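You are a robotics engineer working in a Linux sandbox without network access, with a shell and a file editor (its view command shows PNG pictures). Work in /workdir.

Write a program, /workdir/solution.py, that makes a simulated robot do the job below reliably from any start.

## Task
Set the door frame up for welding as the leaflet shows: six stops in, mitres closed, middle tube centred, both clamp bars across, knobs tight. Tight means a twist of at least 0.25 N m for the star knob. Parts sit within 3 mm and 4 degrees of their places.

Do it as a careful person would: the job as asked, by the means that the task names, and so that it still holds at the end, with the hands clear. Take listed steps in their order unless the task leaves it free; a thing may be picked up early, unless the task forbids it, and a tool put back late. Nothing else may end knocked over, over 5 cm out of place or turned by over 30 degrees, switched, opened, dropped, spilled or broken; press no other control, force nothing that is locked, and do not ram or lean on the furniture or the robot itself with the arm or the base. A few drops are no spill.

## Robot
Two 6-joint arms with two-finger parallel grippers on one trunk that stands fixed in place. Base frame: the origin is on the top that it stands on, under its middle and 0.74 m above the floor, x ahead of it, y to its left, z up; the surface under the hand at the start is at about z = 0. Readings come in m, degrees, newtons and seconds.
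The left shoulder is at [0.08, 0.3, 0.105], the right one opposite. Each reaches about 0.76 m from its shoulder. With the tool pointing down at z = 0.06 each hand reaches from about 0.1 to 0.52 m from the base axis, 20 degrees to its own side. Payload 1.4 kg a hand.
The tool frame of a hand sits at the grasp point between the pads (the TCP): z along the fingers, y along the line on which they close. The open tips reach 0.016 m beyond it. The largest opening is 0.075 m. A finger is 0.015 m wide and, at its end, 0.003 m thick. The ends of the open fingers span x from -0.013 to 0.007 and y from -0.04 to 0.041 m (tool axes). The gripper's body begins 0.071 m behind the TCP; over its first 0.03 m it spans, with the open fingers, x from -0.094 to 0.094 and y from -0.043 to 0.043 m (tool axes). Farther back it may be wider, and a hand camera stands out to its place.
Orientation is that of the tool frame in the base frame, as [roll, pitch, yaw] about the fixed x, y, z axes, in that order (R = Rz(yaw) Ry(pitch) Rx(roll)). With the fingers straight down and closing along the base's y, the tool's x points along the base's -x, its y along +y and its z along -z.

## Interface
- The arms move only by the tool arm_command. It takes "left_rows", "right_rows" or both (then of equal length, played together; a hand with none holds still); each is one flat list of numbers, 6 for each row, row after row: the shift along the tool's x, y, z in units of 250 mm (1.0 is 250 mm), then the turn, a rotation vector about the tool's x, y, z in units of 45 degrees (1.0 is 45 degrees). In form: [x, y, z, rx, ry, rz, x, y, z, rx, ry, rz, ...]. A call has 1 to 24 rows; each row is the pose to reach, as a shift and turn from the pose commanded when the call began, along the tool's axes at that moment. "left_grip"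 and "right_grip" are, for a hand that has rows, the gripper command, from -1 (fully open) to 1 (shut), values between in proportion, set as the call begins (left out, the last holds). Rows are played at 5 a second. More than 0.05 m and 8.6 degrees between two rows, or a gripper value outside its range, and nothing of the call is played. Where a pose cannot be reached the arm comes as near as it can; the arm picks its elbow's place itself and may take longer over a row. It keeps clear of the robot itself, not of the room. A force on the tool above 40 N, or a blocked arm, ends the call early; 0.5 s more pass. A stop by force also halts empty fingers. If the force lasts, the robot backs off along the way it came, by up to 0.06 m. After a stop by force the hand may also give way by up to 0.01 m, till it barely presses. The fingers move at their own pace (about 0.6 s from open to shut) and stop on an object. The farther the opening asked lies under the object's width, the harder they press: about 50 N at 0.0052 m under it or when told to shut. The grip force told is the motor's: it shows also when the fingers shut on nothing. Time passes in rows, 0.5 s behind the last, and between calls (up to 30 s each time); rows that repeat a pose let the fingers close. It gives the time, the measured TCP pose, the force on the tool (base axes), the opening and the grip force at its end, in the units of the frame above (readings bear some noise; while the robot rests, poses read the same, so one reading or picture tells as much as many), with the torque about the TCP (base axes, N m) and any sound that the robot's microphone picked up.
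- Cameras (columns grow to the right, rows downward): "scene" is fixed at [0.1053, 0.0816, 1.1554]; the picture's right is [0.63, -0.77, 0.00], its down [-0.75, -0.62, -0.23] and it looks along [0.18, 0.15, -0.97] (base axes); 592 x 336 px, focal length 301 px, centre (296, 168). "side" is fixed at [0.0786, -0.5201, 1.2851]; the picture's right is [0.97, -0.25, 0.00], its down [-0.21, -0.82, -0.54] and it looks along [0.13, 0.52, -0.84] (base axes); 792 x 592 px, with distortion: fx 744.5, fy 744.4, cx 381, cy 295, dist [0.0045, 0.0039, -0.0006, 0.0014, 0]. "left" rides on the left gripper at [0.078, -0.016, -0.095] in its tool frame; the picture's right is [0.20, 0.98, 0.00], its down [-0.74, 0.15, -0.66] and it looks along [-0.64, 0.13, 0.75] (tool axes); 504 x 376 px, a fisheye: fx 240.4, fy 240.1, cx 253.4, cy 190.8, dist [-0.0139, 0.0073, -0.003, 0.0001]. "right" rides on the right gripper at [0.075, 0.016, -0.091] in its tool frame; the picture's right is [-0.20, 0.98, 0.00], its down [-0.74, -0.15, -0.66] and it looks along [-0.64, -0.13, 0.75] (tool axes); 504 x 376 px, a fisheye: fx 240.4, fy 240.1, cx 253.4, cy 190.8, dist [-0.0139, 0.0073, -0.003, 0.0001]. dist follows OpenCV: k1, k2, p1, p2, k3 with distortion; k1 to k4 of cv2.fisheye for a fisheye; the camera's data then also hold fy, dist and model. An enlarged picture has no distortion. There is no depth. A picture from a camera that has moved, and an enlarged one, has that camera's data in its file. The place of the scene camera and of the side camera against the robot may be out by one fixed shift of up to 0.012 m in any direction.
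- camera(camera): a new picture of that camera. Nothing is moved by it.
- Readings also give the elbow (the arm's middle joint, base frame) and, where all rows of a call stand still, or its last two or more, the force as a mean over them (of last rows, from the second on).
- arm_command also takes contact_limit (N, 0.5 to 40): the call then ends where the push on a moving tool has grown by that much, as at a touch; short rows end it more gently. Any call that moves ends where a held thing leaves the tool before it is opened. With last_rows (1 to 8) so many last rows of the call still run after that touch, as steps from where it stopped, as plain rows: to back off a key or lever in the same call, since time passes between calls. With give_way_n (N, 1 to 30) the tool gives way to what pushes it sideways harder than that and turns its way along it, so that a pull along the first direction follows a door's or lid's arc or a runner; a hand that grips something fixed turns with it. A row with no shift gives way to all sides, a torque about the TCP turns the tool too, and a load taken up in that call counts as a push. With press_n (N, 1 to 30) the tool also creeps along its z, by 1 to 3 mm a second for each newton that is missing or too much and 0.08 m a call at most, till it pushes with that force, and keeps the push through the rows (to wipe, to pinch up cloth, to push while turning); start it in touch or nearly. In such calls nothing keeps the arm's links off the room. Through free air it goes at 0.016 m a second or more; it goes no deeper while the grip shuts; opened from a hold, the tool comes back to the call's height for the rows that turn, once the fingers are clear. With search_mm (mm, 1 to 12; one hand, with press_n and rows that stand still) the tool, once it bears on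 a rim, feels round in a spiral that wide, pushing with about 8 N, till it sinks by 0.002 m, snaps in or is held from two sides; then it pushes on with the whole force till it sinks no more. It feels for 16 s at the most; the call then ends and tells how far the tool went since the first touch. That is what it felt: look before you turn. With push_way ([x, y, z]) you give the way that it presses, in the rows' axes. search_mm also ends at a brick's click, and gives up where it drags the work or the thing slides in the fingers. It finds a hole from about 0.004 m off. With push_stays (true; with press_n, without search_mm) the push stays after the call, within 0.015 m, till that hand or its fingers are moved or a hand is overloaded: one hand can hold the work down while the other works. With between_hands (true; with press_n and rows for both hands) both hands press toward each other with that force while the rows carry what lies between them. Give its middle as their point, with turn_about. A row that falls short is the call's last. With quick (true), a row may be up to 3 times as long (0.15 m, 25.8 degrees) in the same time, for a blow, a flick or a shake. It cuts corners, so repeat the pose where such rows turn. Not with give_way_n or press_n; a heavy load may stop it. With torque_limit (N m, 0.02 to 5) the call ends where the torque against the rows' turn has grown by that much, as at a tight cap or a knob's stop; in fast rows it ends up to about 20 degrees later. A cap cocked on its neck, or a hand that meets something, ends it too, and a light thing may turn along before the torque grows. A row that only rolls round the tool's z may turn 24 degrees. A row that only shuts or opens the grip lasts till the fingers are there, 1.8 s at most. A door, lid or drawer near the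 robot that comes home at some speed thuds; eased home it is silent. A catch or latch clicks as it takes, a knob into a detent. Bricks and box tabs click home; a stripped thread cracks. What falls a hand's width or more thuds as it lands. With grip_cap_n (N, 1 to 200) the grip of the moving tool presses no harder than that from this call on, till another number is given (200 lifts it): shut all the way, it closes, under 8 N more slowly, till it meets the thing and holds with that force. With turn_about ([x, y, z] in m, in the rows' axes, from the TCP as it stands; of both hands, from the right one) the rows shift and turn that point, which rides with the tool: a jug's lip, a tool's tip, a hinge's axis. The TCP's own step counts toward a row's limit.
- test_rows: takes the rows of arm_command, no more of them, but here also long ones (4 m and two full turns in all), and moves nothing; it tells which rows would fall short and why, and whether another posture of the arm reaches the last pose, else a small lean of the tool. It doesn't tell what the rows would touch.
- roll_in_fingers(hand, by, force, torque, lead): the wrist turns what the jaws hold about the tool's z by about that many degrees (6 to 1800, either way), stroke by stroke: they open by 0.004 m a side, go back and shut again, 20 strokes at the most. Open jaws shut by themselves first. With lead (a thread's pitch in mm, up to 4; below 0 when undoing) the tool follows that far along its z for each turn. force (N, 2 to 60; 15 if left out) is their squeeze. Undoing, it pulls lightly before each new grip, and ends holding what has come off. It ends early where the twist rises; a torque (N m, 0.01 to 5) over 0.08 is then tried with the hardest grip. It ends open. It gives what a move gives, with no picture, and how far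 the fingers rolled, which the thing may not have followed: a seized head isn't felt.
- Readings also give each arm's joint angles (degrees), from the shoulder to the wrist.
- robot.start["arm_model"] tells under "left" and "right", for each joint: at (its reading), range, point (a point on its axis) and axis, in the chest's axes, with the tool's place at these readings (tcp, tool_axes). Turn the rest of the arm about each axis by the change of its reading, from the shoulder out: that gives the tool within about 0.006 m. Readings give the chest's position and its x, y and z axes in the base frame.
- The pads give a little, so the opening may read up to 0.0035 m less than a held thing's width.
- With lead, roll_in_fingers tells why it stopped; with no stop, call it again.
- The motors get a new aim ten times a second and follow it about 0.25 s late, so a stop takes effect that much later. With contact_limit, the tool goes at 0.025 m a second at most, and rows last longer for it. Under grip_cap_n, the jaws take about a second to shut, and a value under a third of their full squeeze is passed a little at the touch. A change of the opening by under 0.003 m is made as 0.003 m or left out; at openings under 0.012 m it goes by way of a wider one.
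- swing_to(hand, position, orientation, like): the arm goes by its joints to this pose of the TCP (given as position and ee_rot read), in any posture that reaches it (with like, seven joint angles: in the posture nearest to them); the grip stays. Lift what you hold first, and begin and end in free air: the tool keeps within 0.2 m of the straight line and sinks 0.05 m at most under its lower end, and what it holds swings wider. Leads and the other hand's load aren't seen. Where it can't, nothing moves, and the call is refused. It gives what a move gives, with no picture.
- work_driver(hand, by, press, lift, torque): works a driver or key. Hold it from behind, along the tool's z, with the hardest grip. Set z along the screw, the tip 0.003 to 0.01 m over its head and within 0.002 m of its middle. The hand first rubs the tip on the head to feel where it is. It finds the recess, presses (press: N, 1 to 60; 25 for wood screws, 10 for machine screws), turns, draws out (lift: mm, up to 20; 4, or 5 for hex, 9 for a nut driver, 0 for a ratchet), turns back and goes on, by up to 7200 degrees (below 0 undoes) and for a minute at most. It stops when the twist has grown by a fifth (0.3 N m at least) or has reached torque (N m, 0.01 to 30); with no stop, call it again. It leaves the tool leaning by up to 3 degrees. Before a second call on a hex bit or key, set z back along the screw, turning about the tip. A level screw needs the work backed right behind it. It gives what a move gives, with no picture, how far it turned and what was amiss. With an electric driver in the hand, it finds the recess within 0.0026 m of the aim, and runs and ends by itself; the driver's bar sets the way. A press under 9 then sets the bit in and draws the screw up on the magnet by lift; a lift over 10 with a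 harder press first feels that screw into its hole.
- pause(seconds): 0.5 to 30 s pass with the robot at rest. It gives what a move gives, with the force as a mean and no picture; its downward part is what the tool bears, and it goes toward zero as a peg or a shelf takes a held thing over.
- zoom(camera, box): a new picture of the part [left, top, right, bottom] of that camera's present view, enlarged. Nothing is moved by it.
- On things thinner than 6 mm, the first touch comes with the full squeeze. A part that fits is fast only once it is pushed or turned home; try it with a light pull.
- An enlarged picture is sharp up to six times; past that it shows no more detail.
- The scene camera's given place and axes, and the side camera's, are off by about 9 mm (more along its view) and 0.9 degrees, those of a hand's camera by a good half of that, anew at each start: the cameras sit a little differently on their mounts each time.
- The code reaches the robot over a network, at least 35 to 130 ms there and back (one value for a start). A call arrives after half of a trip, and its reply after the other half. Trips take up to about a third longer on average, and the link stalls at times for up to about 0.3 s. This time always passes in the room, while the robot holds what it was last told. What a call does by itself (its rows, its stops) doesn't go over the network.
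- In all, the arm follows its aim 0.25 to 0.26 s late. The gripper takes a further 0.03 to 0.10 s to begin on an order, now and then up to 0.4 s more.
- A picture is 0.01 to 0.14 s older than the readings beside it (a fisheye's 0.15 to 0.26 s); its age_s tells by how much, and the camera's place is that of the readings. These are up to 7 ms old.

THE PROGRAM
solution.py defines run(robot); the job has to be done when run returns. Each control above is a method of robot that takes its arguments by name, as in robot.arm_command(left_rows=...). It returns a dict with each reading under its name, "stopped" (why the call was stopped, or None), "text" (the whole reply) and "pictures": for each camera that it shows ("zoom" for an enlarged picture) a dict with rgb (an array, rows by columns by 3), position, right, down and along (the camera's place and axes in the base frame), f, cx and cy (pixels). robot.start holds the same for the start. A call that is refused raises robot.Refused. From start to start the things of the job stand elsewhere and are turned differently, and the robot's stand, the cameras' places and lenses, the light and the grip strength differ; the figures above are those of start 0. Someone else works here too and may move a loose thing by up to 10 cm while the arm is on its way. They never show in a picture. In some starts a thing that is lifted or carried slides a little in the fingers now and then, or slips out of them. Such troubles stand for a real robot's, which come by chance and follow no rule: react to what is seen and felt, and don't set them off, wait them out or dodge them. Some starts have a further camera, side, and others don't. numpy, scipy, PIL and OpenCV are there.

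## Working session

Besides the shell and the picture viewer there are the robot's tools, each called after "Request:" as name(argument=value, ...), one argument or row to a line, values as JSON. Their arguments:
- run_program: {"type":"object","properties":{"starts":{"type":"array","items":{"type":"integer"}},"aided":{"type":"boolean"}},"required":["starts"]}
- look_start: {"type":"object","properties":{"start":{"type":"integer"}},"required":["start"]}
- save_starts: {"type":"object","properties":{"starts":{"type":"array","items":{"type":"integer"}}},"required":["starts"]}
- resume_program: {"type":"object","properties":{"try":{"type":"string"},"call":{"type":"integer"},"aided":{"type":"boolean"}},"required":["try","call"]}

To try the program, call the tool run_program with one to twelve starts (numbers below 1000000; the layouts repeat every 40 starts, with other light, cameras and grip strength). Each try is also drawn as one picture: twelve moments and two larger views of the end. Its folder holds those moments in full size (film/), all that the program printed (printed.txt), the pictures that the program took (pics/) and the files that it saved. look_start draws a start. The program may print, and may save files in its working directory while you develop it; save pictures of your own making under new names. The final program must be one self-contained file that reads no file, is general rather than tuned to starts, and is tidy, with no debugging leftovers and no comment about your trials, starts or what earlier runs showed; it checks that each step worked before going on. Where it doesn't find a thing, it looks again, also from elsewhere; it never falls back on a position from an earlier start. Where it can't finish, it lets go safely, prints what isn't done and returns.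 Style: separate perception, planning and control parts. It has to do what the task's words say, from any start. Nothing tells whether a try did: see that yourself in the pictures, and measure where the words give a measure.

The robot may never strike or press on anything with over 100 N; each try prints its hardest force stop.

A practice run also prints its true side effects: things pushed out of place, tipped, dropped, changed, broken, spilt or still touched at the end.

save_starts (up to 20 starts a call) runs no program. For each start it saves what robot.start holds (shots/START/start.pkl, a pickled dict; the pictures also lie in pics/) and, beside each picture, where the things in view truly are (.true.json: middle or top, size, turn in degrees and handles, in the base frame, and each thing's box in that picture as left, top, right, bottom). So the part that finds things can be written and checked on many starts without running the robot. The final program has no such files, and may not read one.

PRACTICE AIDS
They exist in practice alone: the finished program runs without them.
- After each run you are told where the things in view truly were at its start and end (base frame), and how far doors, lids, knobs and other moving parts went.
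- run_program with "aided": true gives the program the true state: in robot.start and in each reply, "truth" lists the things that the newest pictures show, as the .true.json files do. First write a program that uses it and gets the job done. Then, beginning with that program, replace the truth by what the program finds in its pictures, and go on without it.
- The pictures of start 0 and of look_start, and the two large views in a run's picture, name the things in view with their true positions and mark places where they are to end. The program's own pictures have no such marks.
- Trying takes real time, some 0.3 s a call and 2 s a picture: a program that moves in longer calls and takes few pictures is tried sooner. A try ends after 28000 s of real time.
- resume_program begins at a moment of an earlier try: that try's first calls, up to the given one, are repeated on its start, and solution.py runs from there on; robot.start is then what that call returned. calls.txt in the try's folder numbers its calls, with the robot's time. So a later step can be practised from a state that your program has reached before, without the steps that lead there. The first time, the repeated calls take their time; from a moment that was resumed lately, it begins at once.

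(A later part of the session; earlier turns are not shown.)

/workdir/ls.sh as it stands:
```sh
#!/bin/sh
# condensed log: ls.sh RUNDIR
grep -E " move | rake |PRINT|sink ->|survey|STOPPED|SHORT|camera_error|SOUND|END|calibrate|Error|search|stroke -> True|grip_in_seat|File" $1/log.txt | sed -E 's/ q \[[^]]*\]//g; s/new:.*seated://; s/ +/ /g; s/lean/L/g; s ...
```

```bash
cd /workdir; ls; ls src dev; ./ls.sh runs/043_start86 220 | tail -120
```

```text
__pycache__
b.sh
dev
ls.sh
pics
r.sh
runs
shots
solution.py
src
start0
tmp
tp.sh
dev:
bias.py
cam0.py
debug.py
dims.py
drop.py
e1.py
e2.py
e3.py
e4.py
e5.py
e6.py
e7.py
e8.py
fin.py
first.py
k1.py
kin.py
kin2.py
kin3.py
kin4.py
kin5.py
kin6.py
lib.py
mc.py
mc2.py
n1.py
n1a.py
n1b.py
n1c.py
n2.py
n2a.py
old_control.py
pl.py
reg.py
rl.py
tdims.py
tfit.py
tplan.py
tsurvey.py
x0.py
x1.py
x2.py
zst.py

src:
00_head.py
05_shape.py
10_things.py
20_kin.py
25_world.py
30_view.py
31_fit.py
32_plate.py
34_survey.py
40_plan.py
50_control.py
60_job.py
 29 19 camera_error -> [ 1.58 -4.58 0. ]
 79 44 calibrate left 10 0.40 [-0.47 0.24 0.24 -1.21 -0.77 -2.89] [ -9.11 -10.87 -1.69]
 132 70 calibrate right 10 0.52 [ 0.14 -0.2 0.07 1.04 0.18 3.36] [ 2.74 -10.33 -2.84]
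 142 114 survey -> n=15 
 142 115 planned, search refused/ok [0, 1] cpu 1
 142 115 move right stop  [ 178. -207. 21.] L 0 ==> right stop B1 at [ 274. -183. 30.] L 0
 206 138 sink -> True
 219 158 survey -> n=15 
 219 161 planned, search refused/ok [0, 3] cpu 1
 219 161 move right stop  [ 223. -446. 20.] L 0 ==> right stop E1 at [ 274. -333. 30.] L 0
 254 183 sink -> True
 265 202 survey -> n=15 
 265 206 planned, search refused/ok [0, 4] cpu 1
 265 206 move right stop  [ 204. -329. 21.] L 5 ==> right stop B4 at [ 424. -183. 30.] L 5
 304 229 sink -> True
 316 248 survey -> n=15 
 316 248 move right stop  [ 157. -474. 20.] L 0 ==> right stop E4 at [ 424. -333. 30.] L 0
 368 282 sink -> True
 380 301 survey -> n=15 
 380 301 move right stop  [ 469. -384. 21.] L 5 ==> right stop F2 at [ 325. -383. 30.] L 5
 412 318 sink -> True
 423 337 survey -> n=15 
 423 337 move right stop  [ 373. -555. 21.] L 0 ==> right stop A3 at [ 374. -133. 30.] L 0
 459 360 sink -> True
 473 380 survey -> n=15 
 473 380 move right long tube  [398. 43. 10.] L 10 ==> right long tube row 4 at [ 402. -258. 34.] L 10
 540 427 sink -> True
 556 448 survey -> n=15 lon(53.1 0.4 -0.2|0.7)
 556 448 move left long tube  [547. 120. 10.] L 30 ==> left long tube row 1 at [ 296. -258. 34.] L 30
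 659 525 sink -> True
 680 547 survey -> n=15 lon(-51.4 0.6 1.1|3.2) lon(53.1 0.4 -0.2|0.7)
 680 547 move right long tube  [ 298. -257. 34.] L 0 ==> right long tube row 1 at [ 296. -258. 34.] L 0
 680 547 grip_in_seat 
 741 601 survey -> n=15 lon(-53.1 0.6 -0.2|0.8) lon(53.1 0.4 -0.2|0.7)
 741 601 move right short tube  [167. 11. 10.] L 0 ==> right short tube column F at [ 350. -360. 34.] L 0
 802 647 sink -> True
 813 666 survey -> n=15 lon(-53.0 0.6 -0.2|0.7) lon(53.2 0.5 -0.1|0.7) sho(-0.4 -101.9 0.7|0.8)
 813 666 move right short tube  [337. 2. 10.] L 10 ==> right short tube column A at [ 349. -156. 34.] L 10
 835 675 STOPPED stopped in row 6 (right hand): the held thing left the tool; the commanded pose is now the measured one
 836 676 PRINT Looking again: stopped in row 6 (right hand): the held thing left the tool; the commanded pose is now the measured one.
 849 699 survey -> n=15 lon(-53.1 0.6 -0.2|0.8) lon(53.2 0.5 -0.1|0.7) sho(-0.4 -101.9 0.7|0.8)
 849 708 planned, search refused/ok [1, 8] cpu 8
 849 708 move left short tube  [307. -3. 10.] L 0 ==> left short tube  [440. 60. 17.] L 58 gap 11
 895 723 STOPPED stopped in row 15 (left hand): the held thing left the tool; the commanded pose is now the measured one
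 896 724 PRINT Looking again: stopped in row 15 (left hand): the held thing left the tool; the commanded pose is now the measured one.
 908 747 survey -> n=15 lon(-53.0 0.6 -0.2|0.7) lon(53.2 0.5 -0.1|0.7) sho(-0.4 -101.9 0.7|0.8)
 908 747 move left short tube  [462. 4. 10.] L 20 ==> left short tube column A at [ 349. -156. 34.] L 20
 1019 835 sink -> True
 1036 855 survey -> n=15 lon(-52.8 -0.6 0.0|0.6) lon(53.1 -0.9 -0.2|1.1) sho(-0.7 -102.3 0.3|1.0) sho(0.9 101.2 0.1|1.1)
 1036 855 move right middle tube  [284. 125. 10.] L 10 ==> right middle tube the middle at [ 349. -258. 34.] L 10
 1075 878 sink -> False
 1088 890 sink -> True
 1099 909 survey -> n=15 lon(-52.7 -0.8 0.1|0.8) lon(53.2 -1.0 -0.2|1.1) sho(-0.7 -102.3 0.3|1.0) mid(-0.1 0.6 -1.3|1.4) sho(0.8 101.2 0.1|1.0)
 1099 909 move right clamp bar  [ 430. -502. 6.] L 0 ==> right clamp bar the left stud at [ 349. -208. 50.] L 0
 1148 946 sink -> True
 1161 965 survey -> n=15 lon(-52.6 -0.8 0.0|0.9) lon(53.1 -1.0 -0.2|1.1) sho(-0.7 -102.3 0.3|1.0) mid(-0.1 0.6 -1.4|1.4) cla(0.0 50.0 0.0|0.0) sho(0.9 101.1 0.1|1.1)
 1161 965 planned, search refused/ok [0, 0] cpu 3
 1161 965 rake right clamp bar [ 610. -507. 18.] [ 514. -477. 18.]
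 1205 1003 survey -> n=15 lon(-52.6 -0.8 -0.0|0.9) lon(53.1 -0.9 -0.2|1.1) sho(-0.7 -102.3 0.3|1.0) mid(-0.1 0.6 -1.4|1.4) cla(0.0 50.0 0.0|0.0) sho(0.8 101.1 0.1|1.0)
 1205 1003 move right clamp bar  [ 510. -479. 6.] L 0 ==> right clamp bar the right stud at [ 349. -308. 50.] L 0
 1275 1054 sink -> True
 1287 1073 survey -> n=15 lon(-52.5 -0.8 0.0|0.9) lon(53.1 -1.0 -0.2|1.1) sho(-0.7 -102.3 0.2|1.1) mid(-0.1 0.6 -1.4|1.3) cla(0.0 50.0 0.0|0.0) sho(0.8 101.1 0.1|1.1) cla(-0.5 -50.0 -0.2|0.5)
 1287 1073 move right star knob  [ 350. -673. 14.] L 10 ==> right star knob the left stud at [ 349. -208. 71.] L 10
 1324 1095 sink -> True
 1597 1197 STOPPED stopped in row 4 (right hand): the torque grew by the amount asked; the commanded pose is now the measured one
 1618 1207 STOPPED stopped in row 5 (right hand): the torque grew by the amount asked; the commanded pose is now the measured one
 1638 1217 STOPPED stopped in row 4 (right hand): the torque grew by the amount asked; the commanded pose is now the measured one
 1659 1227 STOPPED stopped in row 4 (right hand): the torque grew by the amount asked; the commanded pose is now the measured one
 1680 1237 STOPPED stopped in row 5 (right hand): the torque grew by the amount asked; the commanded pose is now the measured one
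 1689 1241 STOPPED stopped in row 9 (right hand): the torque grew by the amount asked; the commanded pose is now the measured one
 1691 1243 stroke -> True angle 85 twist 0.84 w 35.0
 1704 1262 survey -> n=15 lon(-52.5 -0.9 0.0|1.0) lon(53.1 -0.9 -0.2|1.1) sho(-0.7 -102.3 0.3|1.1) mid(-0.1 0.6 -1.4|1.4) cla(0.0 50.0 0.0|0.0) sta(0.1 49.8 -22.0|0.3) sho(0.9 101.1 0.1|1.1) cla(-0.5 -50.0 -0.2|0.5)
 1704 1262 planned, search refused/ok [0, 0] cpu 4
 1704 1262 move right star knob  [ 539. -705. 14.] L 40 ==> right star knob  [ 500. -260. 14.] L 40
 1758 1301 survey -> n=15 lon(-52.5 -0.9 0.0|1.0) lon(53.1 -0.9 -0.2|1.1) sho(-0.7 -102.3 0.3|1.1) mid(-0.1 0.6 -1.4|1.4) cla(0.0 50.0 0.0|0.0) sta(0.2 49.7 -22.2|0.7) sho(0.9 101.1 0.1|1.1) cla(-0.5 -50.0 -0.2|0.5)
 1758 1301 move right star knob  [ 502. -257. 14.] L 0 ==> right star knob the right stud at [ 349. -308. 71.] L 0
 1790 1317 sink -> True
 1874 1344 STOPPED stopped in row 16 (right hand): the torque grew by the amount asked; the commanded pose is now the measured one
 1926 1365 STOPPED stopped in row 9 (right hand): the torque grew by the amount asked; the commanded pose is now the measured one
 2128 1432 STOPPED stopped in row 17 (right hand): the torque grew by the amount asked; the commanded pose is now the measured one
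 2141 1439 STOPPED stopped in row 6 (right hand): the torque grew by the amount asked; the commanded pose is now the measured one
 2151 1443 STOPPED stopped in row 16 (right hand): the held thing left the tool; the commanded pose is now the measured one
 2166 1451 STOPPED stopped in row 4 (right hand): the torque grew by the amount asked; the commanded pose is now the measured one
 2168 1453 stroke -> True angle 0 twist 1.03 w 34.8
 2179 1472 survey -> n=15 lon(-52.5 -0.8 0.0|0.9) lon(53.1 -0.9 -0.2|1.1) sho(-0.7 -102.3 0.3|1.1) mid(-0.1 0.6 -1.4|1.4) cla(0.0 50.0 0.0|0.0) sta(0.3 49.7 -22.3|1.0) sta(0.1 -50.2 2.3|0.9) sho(0.8 101.1 0.1|1.1) cla(-0
 2179 1472 PRINT The door frame is set up.
 2179 1472 END real 1347 cpu 175
```

```bash
cd /workdir; cat src/60_job.py; cat src/25_world.py
```

```text
# ======================================================================================
# The job
# ======================================================================================

class DeadEnd(Trouble):
    """A thing is not found, or cannot be taken; only one more try is worth while."""


class Job:
    """Sets the frame up step by step; after each move, good or bad, it looks again and goes on from what it sees."""

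    def __init__(self, robot):
        self.robot, self.world, self.camera, self.ready = robot, None, None, False
        self.arms = {hand: Arm(robot, hand) for hand in HANDS}
        self.models = {hand: arm.model for hand, arm in self.arms.items()}

    # ---- getting about

    def surroundings(self, arm):
        return Surroundings(self.world, self.models, arm.hand, arm.load)

    def travel(self, arm, q):
        """Takes one arm through the air to a posture, with the other one parked."""
        for other in self.arms.values():
            if other is not arm and q is not PARKED:
                self.park(other)
        points = hand_shape(arm.hand, round(arm.width / MM)).skin[::4]
        if arm.load:
            points = np.r_[points, apply(arm.held, arm.load.shape.skin[::2])]
        arm.model.fix = np.eye(4)
        arm.follow(plan_path(self.surroundings(arm), arm.q, q, points))

    def hover_over(self, arm, tool):
        arm.model.fix = np.eye(4)
        q = arm.model.solve(raised(tool, HOVER))
        if not np.isfinite(q).all():
            raise Trouble('a place is out of reach')
        self.travel(arm, q)

    def park(self, arm):
        if not arm.parked:
            self.travel(arm, PARKED)
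            arm.anchor()

    # ---- looking

    def get_ready(self):
        """Folds the arms away, finds the plate and what stands round it, and calibrates both arms on the plate."""
        for arm in self.arms.values():
            if not arm.parked:
                arm.anchor()
                arm.follow([TUCKED, np.r_[PARKED[0], TUCKED[1:]], PARKED])
        view = self.find_plate()
        view.camera = pose(self.camera_error()) @ view.camera
        self.world, self.camera.eye.camera = find_furniture(view), view.camera
        for arm in self.arms.values():
            self.calibrate(arm)
        self.ready = True

    def find_plate(self):
        """Returns the view of a fixed camera that shows the plate."""
        for name in ('scene', 'scene', 'side'):
            if name in self.robot.start['pictures']:
                self.camera = FixedCamera(self.robot, name)
                view = self.camera.overview()
                self.world = find_furniture(view)
                if self.world:
                    return view
        raise DeadEnd('the plate was not found')

    def camera_error(self):
        """How far the plate lies from where the fixed camera puts it, by a hand that sees nearly all its holes."""
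        plate = self.world.plate
        arm = min(self.arms.values(), key=lambda arm: norm(arm_foot(arm.hand) - plate.position))
        for q in sorted(calibration_postures(self.surroundings(arm), plate, 0.07, 0), key=lambda q: abs(q[5])):
            self.travel(arm, q)
            view = arm.look(apply(plate.pose, HOLES), 0.08)
            eye = view.eye
            if match_holes(view, plate.pose, 0.11) >= len(HOLES) - 2:
                return (eye - view.eye) * [1, 1, 0]
        return np.zeros(3)

    def calibrate(self, arm):
        """Fits the arm's model to its camera's views of the plate from many postures."""
        world, sightings = self.world, []
        for attempt in range(3):
            for q in calibration_postures(self.surroundings(arm), world.plate, 0.035, attempt):
                self.travel(arm, q)
                view = arm.look(apply(world.plate.pose, HOLES), 0.015)
                if match_holes(view, world.plate.pose, 0.055) and align_on_plate([view], world, 3 * MM, 1)[1] > 0.4:
                    sightings.append((arm.q, view.camera))
            if len(sightings) >= 7 and calibrate(arm.model, sightings, arm.first_posture) < 1:
                return
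        raise Trouble(f'the {arm.hand} hand does not see the plate well enough')

    def survey(self):
        for arm in self.arms.values():
            self.park(arm)
        update_parts(self.camera.overview(), self.world, trunks(self.models), self.camera.close_ups)

    def search(self, kind):
        """Looks over the table with the hands' cameras for a part that the fixed camera does not show."""
        world = self.world
        for arm, posture in itertools.product(self.arms.values(), SEARCH_POSTURES):
            try:
                self.travel(arm, posture)
            except NoWay:
                continue
            flat = TableMap(arm.look(), world.table, 48)
            others = [arm.fingers, world.plate, *trunks(self.models, arm.hand)]
            found = find_parts(flat, world, kind, 1, others, lambda points: [arm.look(points, 0.02)], 0.52)
            if found:
                world.parts.append(found[0])
                return
        world.sought.add(kind)
        raise DeadEnd(f'a {kind.name} was not found')

    def sight_plate(self, arm, near):
        """Corrects the arm's model by what its camera sees of the plate round a pose."""
        if arm.load:
            arm.load.pose = arm.load_pose
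        for radius, shift, swing, searches in ((0.085, 2.5 * MM, 0.5, 1), (0.13, 5 * MM, 1.2, 3)):
            view = arm.look(near[:3, 3] + at_height(ring(radius, 8), 0))
            fix, share = align_on_plate([view], self.world, shift, swing, [arm.fingers], searches)
            if share > 0.35:
                arm.model.fix = fix @ arm.model.fix
                return
        raise Trouble('the plate does not show')

    def sight_part(self, arm, part):
        """Finds a part under the hand again. One that lies on the table corrects the arm's model."""
        if self.world.is_over_plate(part):
            self.sight_plate(arm, part.pose)
        view, others = arm.look(part.corners, 0.02), [arm.fingers, *self.world.bodies(part)]
        spread = [4 * MM, 4 * MM, 5 * MM, 6, 6, 4] if part.perched else [4 * MM, 4 * MM, 3 * MM, 0, 0, 3]
        found, share = fit_any_way(part, [view], spread, others, searches=3)
        if share < 0.4:
            self.world.dismiss(part)
            raise Trouble(f'a {part.kind.name} is not where it was seen')
        if part.kind.colour == 'steel':     # rounded edges can make a tube look farther off than it is
            sight = found[:3, 3] - view.eye
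            found = pose(sight / sight[2] * max(part.bottom - Body(part.shape, found).bottom - 5 * MM, 0)) @ found
        shift = np.r_[(part.position - found[:3, 3])[:2], part.bottom - Body(part.shape, found).bottom]
        shift = pose(shift * (not part.perched))
        change = as_step(inverse(part.pose) @ shift @ found)
        arm.model.fix, part.pose = shift @ arm.model.fix, shift @ found
        if norm(change[:3]) > 6 * MM or norm(change[3:]) > 0.2:
            raise Trouble(f'a {part.kind.name} lies otherwise than it seemed')

    def sight_load(self, arm):
        """Finds how the held part sits in the fingers, where it may have slid."""
        part = arm.load
        part.pose = arm.load_pose
        view = arm.look(part.corners, 0.012)
        near, far = (fit_any_way(part, [view], [slide, 0.8 * MM, slide, 0.5, swing, 0.5], [arm.fingers],
                                 arm.tool[:3, :3], searches=3) for slide, swing in ((2.5 * MM, 2), (6 * MM, 8)))
        found, share = far if far[1] > near[1] + 0.05 else near
        if share < 0.35 or found[:3, 1] @ part.pose[:3, 1] < 0.5:
            raise Trouble(f'the {part.kind.name} does not show in the fingers as it should')
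        part.pose, arm.held = found, inverse(arm.tool) @ found

    # ---- picking up and putting down

    def come_down(self, arm, tool, slack):
        for height in (0.022, 0):
            arm.move_to(raised(tool, height))
            arm.settle(raised(tool, height), shift=slack, height=1.5 * MM + height, lean=1.2, spin=1, rounds=8)

    def pick_up(self, arm, hold):
        """Looks at a part from the hover, comes down round it and grips it."""
        part = hold.site.part
        twin = inverse(part.pose) @ hold.at
        arm.set_opening(hold.opening, rows=1)
        self.hover_over(arm, hold.tool)
        self.sight_part(arm, part)
        part.pose = part.pose @ twin
        self.come_down(arm, part.pose @ hold.grasp, (hold.opening - hold.width) / 8)
        arm.grip(part, hold)

    def put_down(self, arm, hold):
        """Sets the load down on the table from the hover. A finger that is under it is drawn out, and it tips."""
        part, finger_under = arm.load, abs(hold.tool[2, 1]) > 0.7
        with contextlib.suppress(Trouble):
            self.sight_load(arm)
        arm.carry_to(raised(hold.at, 0.01))
        arm.settle_load(raised(hold.at, 0.01), shift=3 * MM, height=2 * MM, lean=1.2, spin=2, rounds=3)
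        arm.carry_to(raised(hold.at, -4 * MM - BRINK_ROOM * finger_under), 3 * MM, free=False)
        arm.release(hold.opening, hold.at)
        if finger_under:
            self.world.parts.remove(part)
            arm.move_to(arm.tool @ pose(-0.03 * Z), 6 * MM, free=False)

    def carry(self, start, goal):
        """Takes a part to the table or into a seat; if that fails, back to where it came from."""
        arm = self.arms[start.hand]
        self.pick_up(arm, start)
        try:
            arm.rise()
            self.hover_over(arm, goal.tool)
            if goal.site.seat:
                self.lower_into(arm, goal)
            else:
                self.put_down(arm, goal)
        except Trouble:
            self.world.failures.append((goal.hand, goal.tool))
            if arm.holding:
                retreat = plan_retreat(self.world, self.models, start)
                self.hover_over(arm, retreat.tool)
                self.put_down(arm, retreat)
            raise

    def rake(self, rake):
        """Pulls a part along the table with the shut fingers."""
        arm, shift = self.arms[rake.hand], (rake.end - rake.start)[:3, 3]
        arm.set_opening(0)
        self.hover_over(arm, rake.start)
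        if unhidden(rake.part, [arm.look()], [arm.fingers]) > 0.6:
            self.sight_part(arm, rake.part)
        self.come_down(arm, rake.start, 2 * MM)
        arm.move_to(rake.end, 6 * MM, free=False)
        arm.move_to(pose(4 * MM * (Z - unit(shift))) @ rake.end, free=False)
        self.world.parts.remove(rake.part)

    # ---- seating

    def guide(self, arm, at, slack):
        """Settles the load at a pose over the plate by sight."""
        spin = np.degrees(0.4 * arm.load.kind.leeway / arm.load.shape.reach)
        arm.settle_load(at, shift=slack, height=1.2 * MM, spin=spin, sight=lambda: self.sight_plate(arm, at))

    def sink(self, arm, seat):
        """Lowers the load into a seat stage by stage. Tells whether it got down, or landed on something."""
        kind = arm.load.kind
        for index, stage in enumerate(kind.stages):
            at = seat @ pose(stage)
            arm.carry_to(at, 4 * MM, free=index == 0)
            if index and arm.load_pose[2, 3] - max(at[2, 3], seat[2, 3]) > {STOP: 8, KNOB: 6}.get(kind, 3.2) * MM:
                return False
            if index == 0 or kind.slack < 4 * MM:
                self.guide(arm, at, kind.slack if index else 0.5 * MM)
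        return True

    def lower_into(self, arm, hold):
        """Brings the load from the hover into its seat, trying a little to the sides if it lands on something."""
        kind, seat = arm.load.kind, between_neighbours(self.world, arm.load, hold.at)
        for x, y in ((0, 0), (0, 0), (1.2, 0), (-1.2, 0), (0, 1.2), (0, -1.2), (2.4, 0), (-2.4, 0)):
            self.sight_load(arm)
            if (abs(as_step(arm.held @ hold.grasp)) > [0.015, 1, 0.007, 1, 0.2, 1]).any():
                raise Trouble(f'a {kind.name} has slid too far in the fingers')
            self.sight_plate(arm, hold.at)
            if self.sink(arm, seat @ pose([x * MM, y * MM, 0])):
                return
            arm.carry_to(raised(hold.at, HOVER))
        self.world.note_jam(kind)
        raise Trouble(f'a {kind.name} does not go into its place')

    def grip_in_seat(self, start, goal):
        """Grips a part that lies about in its seat; the shutting fingers set it right sideways."""
        arm, part = self.arms[start.hand], start.site.part
        arm.set_opening(start.opening, rows=1)
        self.hover_over(arm, start.tool)
        self.sight_plate(arm, goal.at)
        self.come_down(arm, start.tool, (start.opening - start.width) / 8)
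        part.pose = goal.at @ pose((inverse(goal.at) @ start.at)[0, 3] * X)
        arm.settle(part.pose @ start.grasp, shift=0.8 * MM, height=1.5 * MM, spin=0.3,
                   sight=lambda: self.sight_plate(arm, goal.at))
        arm.grip(part, start)

    def press_home(self, arm, hold):
        """Pushes a part that has been let go with one of the open fingers, so that it lines up on its stops."""
        tool, way = arm.tool, (hold.opening - hold.width) / 2 + hold.site.kind.press
        arm.move_to(pose(way * hold.at[:3, 1]) @ tool, 3 * MM, free=False)
        arm.move_to(tool)

    def stroke(self, arm, axis, tool):
        """Turns the knob on by one stroke from a tool pose. Tells whether it is tight."""
        while True:
            try:
                arm.circle(axis, tool, KNOB_STROKE, free=False, torque_limit=0.55)
                stopped = False
            except Stopped:
                stopped = True
            if stopped or arm.twist > 0.3:
                arm.circle(axis, tool, arm.angle_about(axis, tool) + KNOB_PROBE, free=False)
                if arm.twist > 0.5:
                    return True
            if not stopped or arm.angle_about(axis, tool) > KNOB_STROKE - KNOB_PROBE:
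                return False

    def screw_on(self, arm, hold):
        """Winds the held knob down its stud, stroke by stroke, until it is tight. Returns the last stroke's angle."""
        knob, tool = arm.load, raised(hold.at @ inverse(arm.held), 5 * MM * (not arm.load.seat))
        knob.seat = hold.site.seat
        for _ in range(28):
            if self.stroke(arm, hold.at, tool):
                self.world.tight.add(knob.seat)
                return arm.angle_about(hold.at, tool)
            arm.release(KNOB_OPENING, hold.at)
            tool = hold.tool
            arm.circle(hold.at, tool, 0, step=7)
            arm.settle(tool, shift=1.5 * MM, height=1.5 * MM, lean=1, spin=3, rounds=4)
            arm.grip(knob, hold)
        knob.seat = None
        raise Trouble('a knob does not get tight')

    def move(self, start, goal):
        """Takes a part from one place to the next, or sets it right where it is."""
        arm, part, seat = self.arms[start.hand], start.site.part, goal.site.seat
        step = as_step(inverse(start.tool) @ goal.tool)
        self.world.in_the_way.discard(part)
        if seat and part.kind is KNOB and part.seat:
            goal.site.part = part
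            self.grip_in_seat(goal, goal)
        elif seat and (part.seat or part.kind is KNOB) and norm(step[:3]) < 7 * MM and norm(step[3:]) < 0.12:
            self.grip_in_seat(start, goal)
            self.guide(arm, goal.at @ pose(part.kind.stages[-1]), part.kind.slack)
        else:
            part.seat = None
            self.carry(start, goal)
        if seat:
            turned = self.screw_on(arm, goal) if part.kind is KNOB else 0
            arm.release(goal.opening, goal.at @ turn(Z, -turned))
            part.seat = seat
            self.world.settings[part.kind, seat] += 1
            if part.kind.press:
                self.press_home(arm, goal)

    # ---- the whole

    def let_go(self):
        """Sets down what a hand still holds, opens it and lifts it clear."""
        for arm in self.arms.values():
            if arm.parked:
                continue
            with contextlib.suppress(Trouble):
                if arm.holding:
                    for _ in range(int(Body(arm.load.shape, arm.load_pose).bottom / 0.006) + 1):
                        aim = raised(arm.tool, -0.009)
                        arm.move_to(aim, free=False)
                        if arm.tool[2, 3] - aim[2, 3] > 0.006:
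                            break
            with contextlib.suppress(Trouble):
                if arm.holding:
                    arm.release(arm.width + 0.014, arm.load_pose)
                elif arm.load:
                    self.world.parts.remove(arm.load)
                arm.load = None
                arm.rise()

    def step(self):
        """Looks, and does the next thing. Tells whether there was one."""
        if not self.ready:
            self.get_ready()
        self.survey()
        world, action = self.world, plan_next(self.world, self.models)
        if isinstance(action, Kind):
            self.search(action)
        elif action:
            hand, tool = (action.hand, action.start) if isinstance(action, Rake) else (action[0].hand, action[0].tool)
            world.failures.append((hand, tool))
            if isinstance(action, Rake):
                self.rake(action)
            else:
                self.move(*action)
            world.failures.pop()
            self.arms[hand].rise()
        elif world.due:
            for part in world.loose(world.due):
                world.dismiss(part, doubts=2)
            raise DeadEnd(f'no hand can bring a {world.due.name} to its place')
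        return bool(action)

    def work(self):
        """Goes on step by step until nothing is left to do, or the same thing has gone wrong too often."""
        troubles = collections.Counter()
        for _ in range(120):
            try:
                if not self.step():
                    break
            except Exception as trouble:    # whatever has gone wrong, the hands must let go safely
                print(f'Looking again: {trouble}.')
                self.let_go()
                troubles[str(trouble)] += 1
                if troubles[str(trouble)] >= (2 if isinstance(trouble, DeadEnd) else 8):
                    break
        for arm in self.arms.values() if self.world else ():
            with contextlib.suppress(Trouble):
                self.park(arm)


def what_is_left(world):
    """What is not done, in words."""
    left = []
    for kind, _ in STEPS:
        left += [f'no {kind.name} at {name}' for name in world.open_seats(kind)]
        for part in world.of_kind(kind):
            if part.seat and kind is KNOB and part.seat not in world.tight:
                left.append(f'the knob on {part.seat} is not tight')
            elif part.seat and kind is not KNOB and world.misfit(part) > 3 * MM:
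                left.append(f'the {kind.name} at {part.seat} is out of place')
    return left


def run(robot):
    job = Job(robot)
    job.work()
    left = what_is_left(job.world) if job.ready else ['the whole job']
    print('Not done: ' + '; '.join(left) + '.' if left else 'The door frame is set up.')
# ======================================================================================
# Model of the workplace
# ======================================================================================

class Part(Body):
    """A loose part; seat names its place on the plate once it is there."""

    def __init__(self, kind, at):
        super().__init__(kind.shape, at)
        self.kind, self.seat = kind, None

    @property
    def perched(self):
        """Whether it lies on something else than the table."""
        corners = self.corners
        low = corners[corners[:, 2] < 3 * MM] - self.position
        return not len(low) or (low @ unit(low.mean(0) * [1, 1, 0])).min() > 0.02

    @property
    def rolled(self):
        """Whether it lies on a wrong one of its long faces."""
        return self.kind.rolls and abs(self.pose[2, 1]) > 0.7


def misfit(kind, at, seat):
    """How far the worse end of a part lies from its place in a seat, in the best of its twin poses."""
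    ends = np.outer([-1, 1], X) * (kind.patch[0] - kind.patch[1]) / 2 + 5 * MM * Z
    return norm(apply(at @ kind.twins, ends) - apply(seat, ends)).max(1).min()


class World:
    """What has been found on the table so far."""

    def __init__(self, plate):
        self.plate = Body(PLATE, plate)
        self.rack, self.leaflet, self.wall = None, None, None
        self.table = plate[:2, 3] + oblong(-0.25, 0.25, -0.45, 0.45)    # an outline
        self.parts = []
        self.settings = collections.Counter()   # how often each kind was set down in each of its seats
        self.tight = set()                      # the seats whose knobs are tight
        self.in_the_way = set()                 # seated parts that may have kept another from going in
        self.failures = []                      # hands, each with a tool pose that came to nothing
        self.empty_places = []                  # where parts were seen that a hand did not find or could not take
        self.sought = set()                     # the kinds of which the hands' cameras found no more

    @property
    def studs(self):
        return [Body(STUD, self.plate.pose @ pose(at)) for at in STUDS]

    def bodies(self, without=None):
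        known = [self.plate, *self.studs, self.rack, self.leaflet, self.wall, POLE, *self.parts]
        return [body for body in known if body is not None and body is not without]

    def of_kind(self, kind):
        return [part for part in self.parts if part.kind is kind]

    def loose(self, kind=None):
        return [part for part in self.parts if not part.seat and kind in (None, part.kind)]

    def open_seats(self, kind):
        taken = [part.seat for part in self.of_kind(kind)]
        return {name: at for name, at in dict(STEPS)[kind].items() if name not in taken}

    @property
    def due(self):
        """The kind whose turn it is; None once all seats are taken."""
        return next(filter(self.open_seats, KINDS), None)

    def seat_pose(self, kind, name):
        return self.plate.pose @ dict(STEPS)[kind][name]

    def dismiss(self, part, doubts=1):
        """Forgets a part. A place that has been doubted twice is left to the hands' cameras."""
        self.parts.remove(part)
        self.empty_places += [part.position] * doubts

    def is_dismissed(self, part):
        return sum(norm(part.position - place) < 0.01 for place in self.empty_places) >= 2

    def note_jam(self, kind):
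        """A tube that does not go in may be kept out by one that stands off its stops."""
        if kind.colour == 'steel':
            self.in_the_way = {part for part in self.of_kind(LONG_TUBE) if part.seat and self.misfit(part) > 0.7 * MM}

    def misfit(self, part):
        return misfit(part.kind, part.pose, self.seat_pose(part.kind, part.seat))

    def is_over_plate(self, part):
        return self.plate.top_over(part.corners).max() > 0.8 * PLATE_TOP

    def ground_under(self, points):
        """The height of what a part could lie on at the places of some points."""
        middle, drilled = points.mean(0), [(self.plate, HOLES), (self.rack, RACK_HOLES)]
        ground = np.zeros(len(points))
        for body, holes in drilled + [(part, None) for part in self.parts]:
            if body is not None and norm(body.position - middle) < body.shape.reach + norm(points - middle).max():
                solid = holes is None or nearest(points, apply(body.pose, holes))[1] > 8 * MM
                ground = np.maximum(ground, body.top_over(points) * solid)
        return ground

    def laid_down(self, shape, at):
        """How a shape comes to rest when it is lowered from a level pose; what it barely touches does not hold it."""
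        levers = shape.skin @ at[:3, :3].T
        ground = np.min([self.ground_under(at[:3, 3] + levers + shift) for shift in at_height(ring(2.5 * MM, 4), 0)], 0)
        needed = ground - levers[:, 2]
        height, slope = needed.max(), np.zeros(2)
        if np.ptp(ground) > 3 * MM:
            lifts = np.c_[np.ones(len(levers)), levers[:, :2]]
            lowest = linprog([1, 0, 0], -lifts, -needed, bounds=[(0, 1), (-0.7, 0.7), (-0.7, 0.7)]).x
            if lowest[0] < height - 2 * MM:
                height, slope = lowest[0], lowest[1:]
        tilt = turn(unit(np.cross([*slope, 0], Z)), np.degrees(np.arctan(norm(slope))))
        return pose([*at[:2, 3], height], tilt[:3, :3] @ at[:3, :3])

    def room_on_table(self, point):
        return cv2.pointPolygonTest(self.table.astype(np.float32), (float(point[0]), float(point[1])), True)


def clearance(points, bodies, limit=0.02):
    """How far points lie from the nearest body, up to a limit."""
    flat = points.reshape(-1, 3)
    low, high, out = flat.min(0) - limit, flat.max(0) + limit, np.full(len(flat), limit)
    for body in bodies:
        corners = body.corners
        if (corners.max(0) > low).all() and (corners.min(0) < high).all():
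            out = np.minimum(out, body.distance(flat, limit))
    return out.reshape(points.shape[:-1])
```

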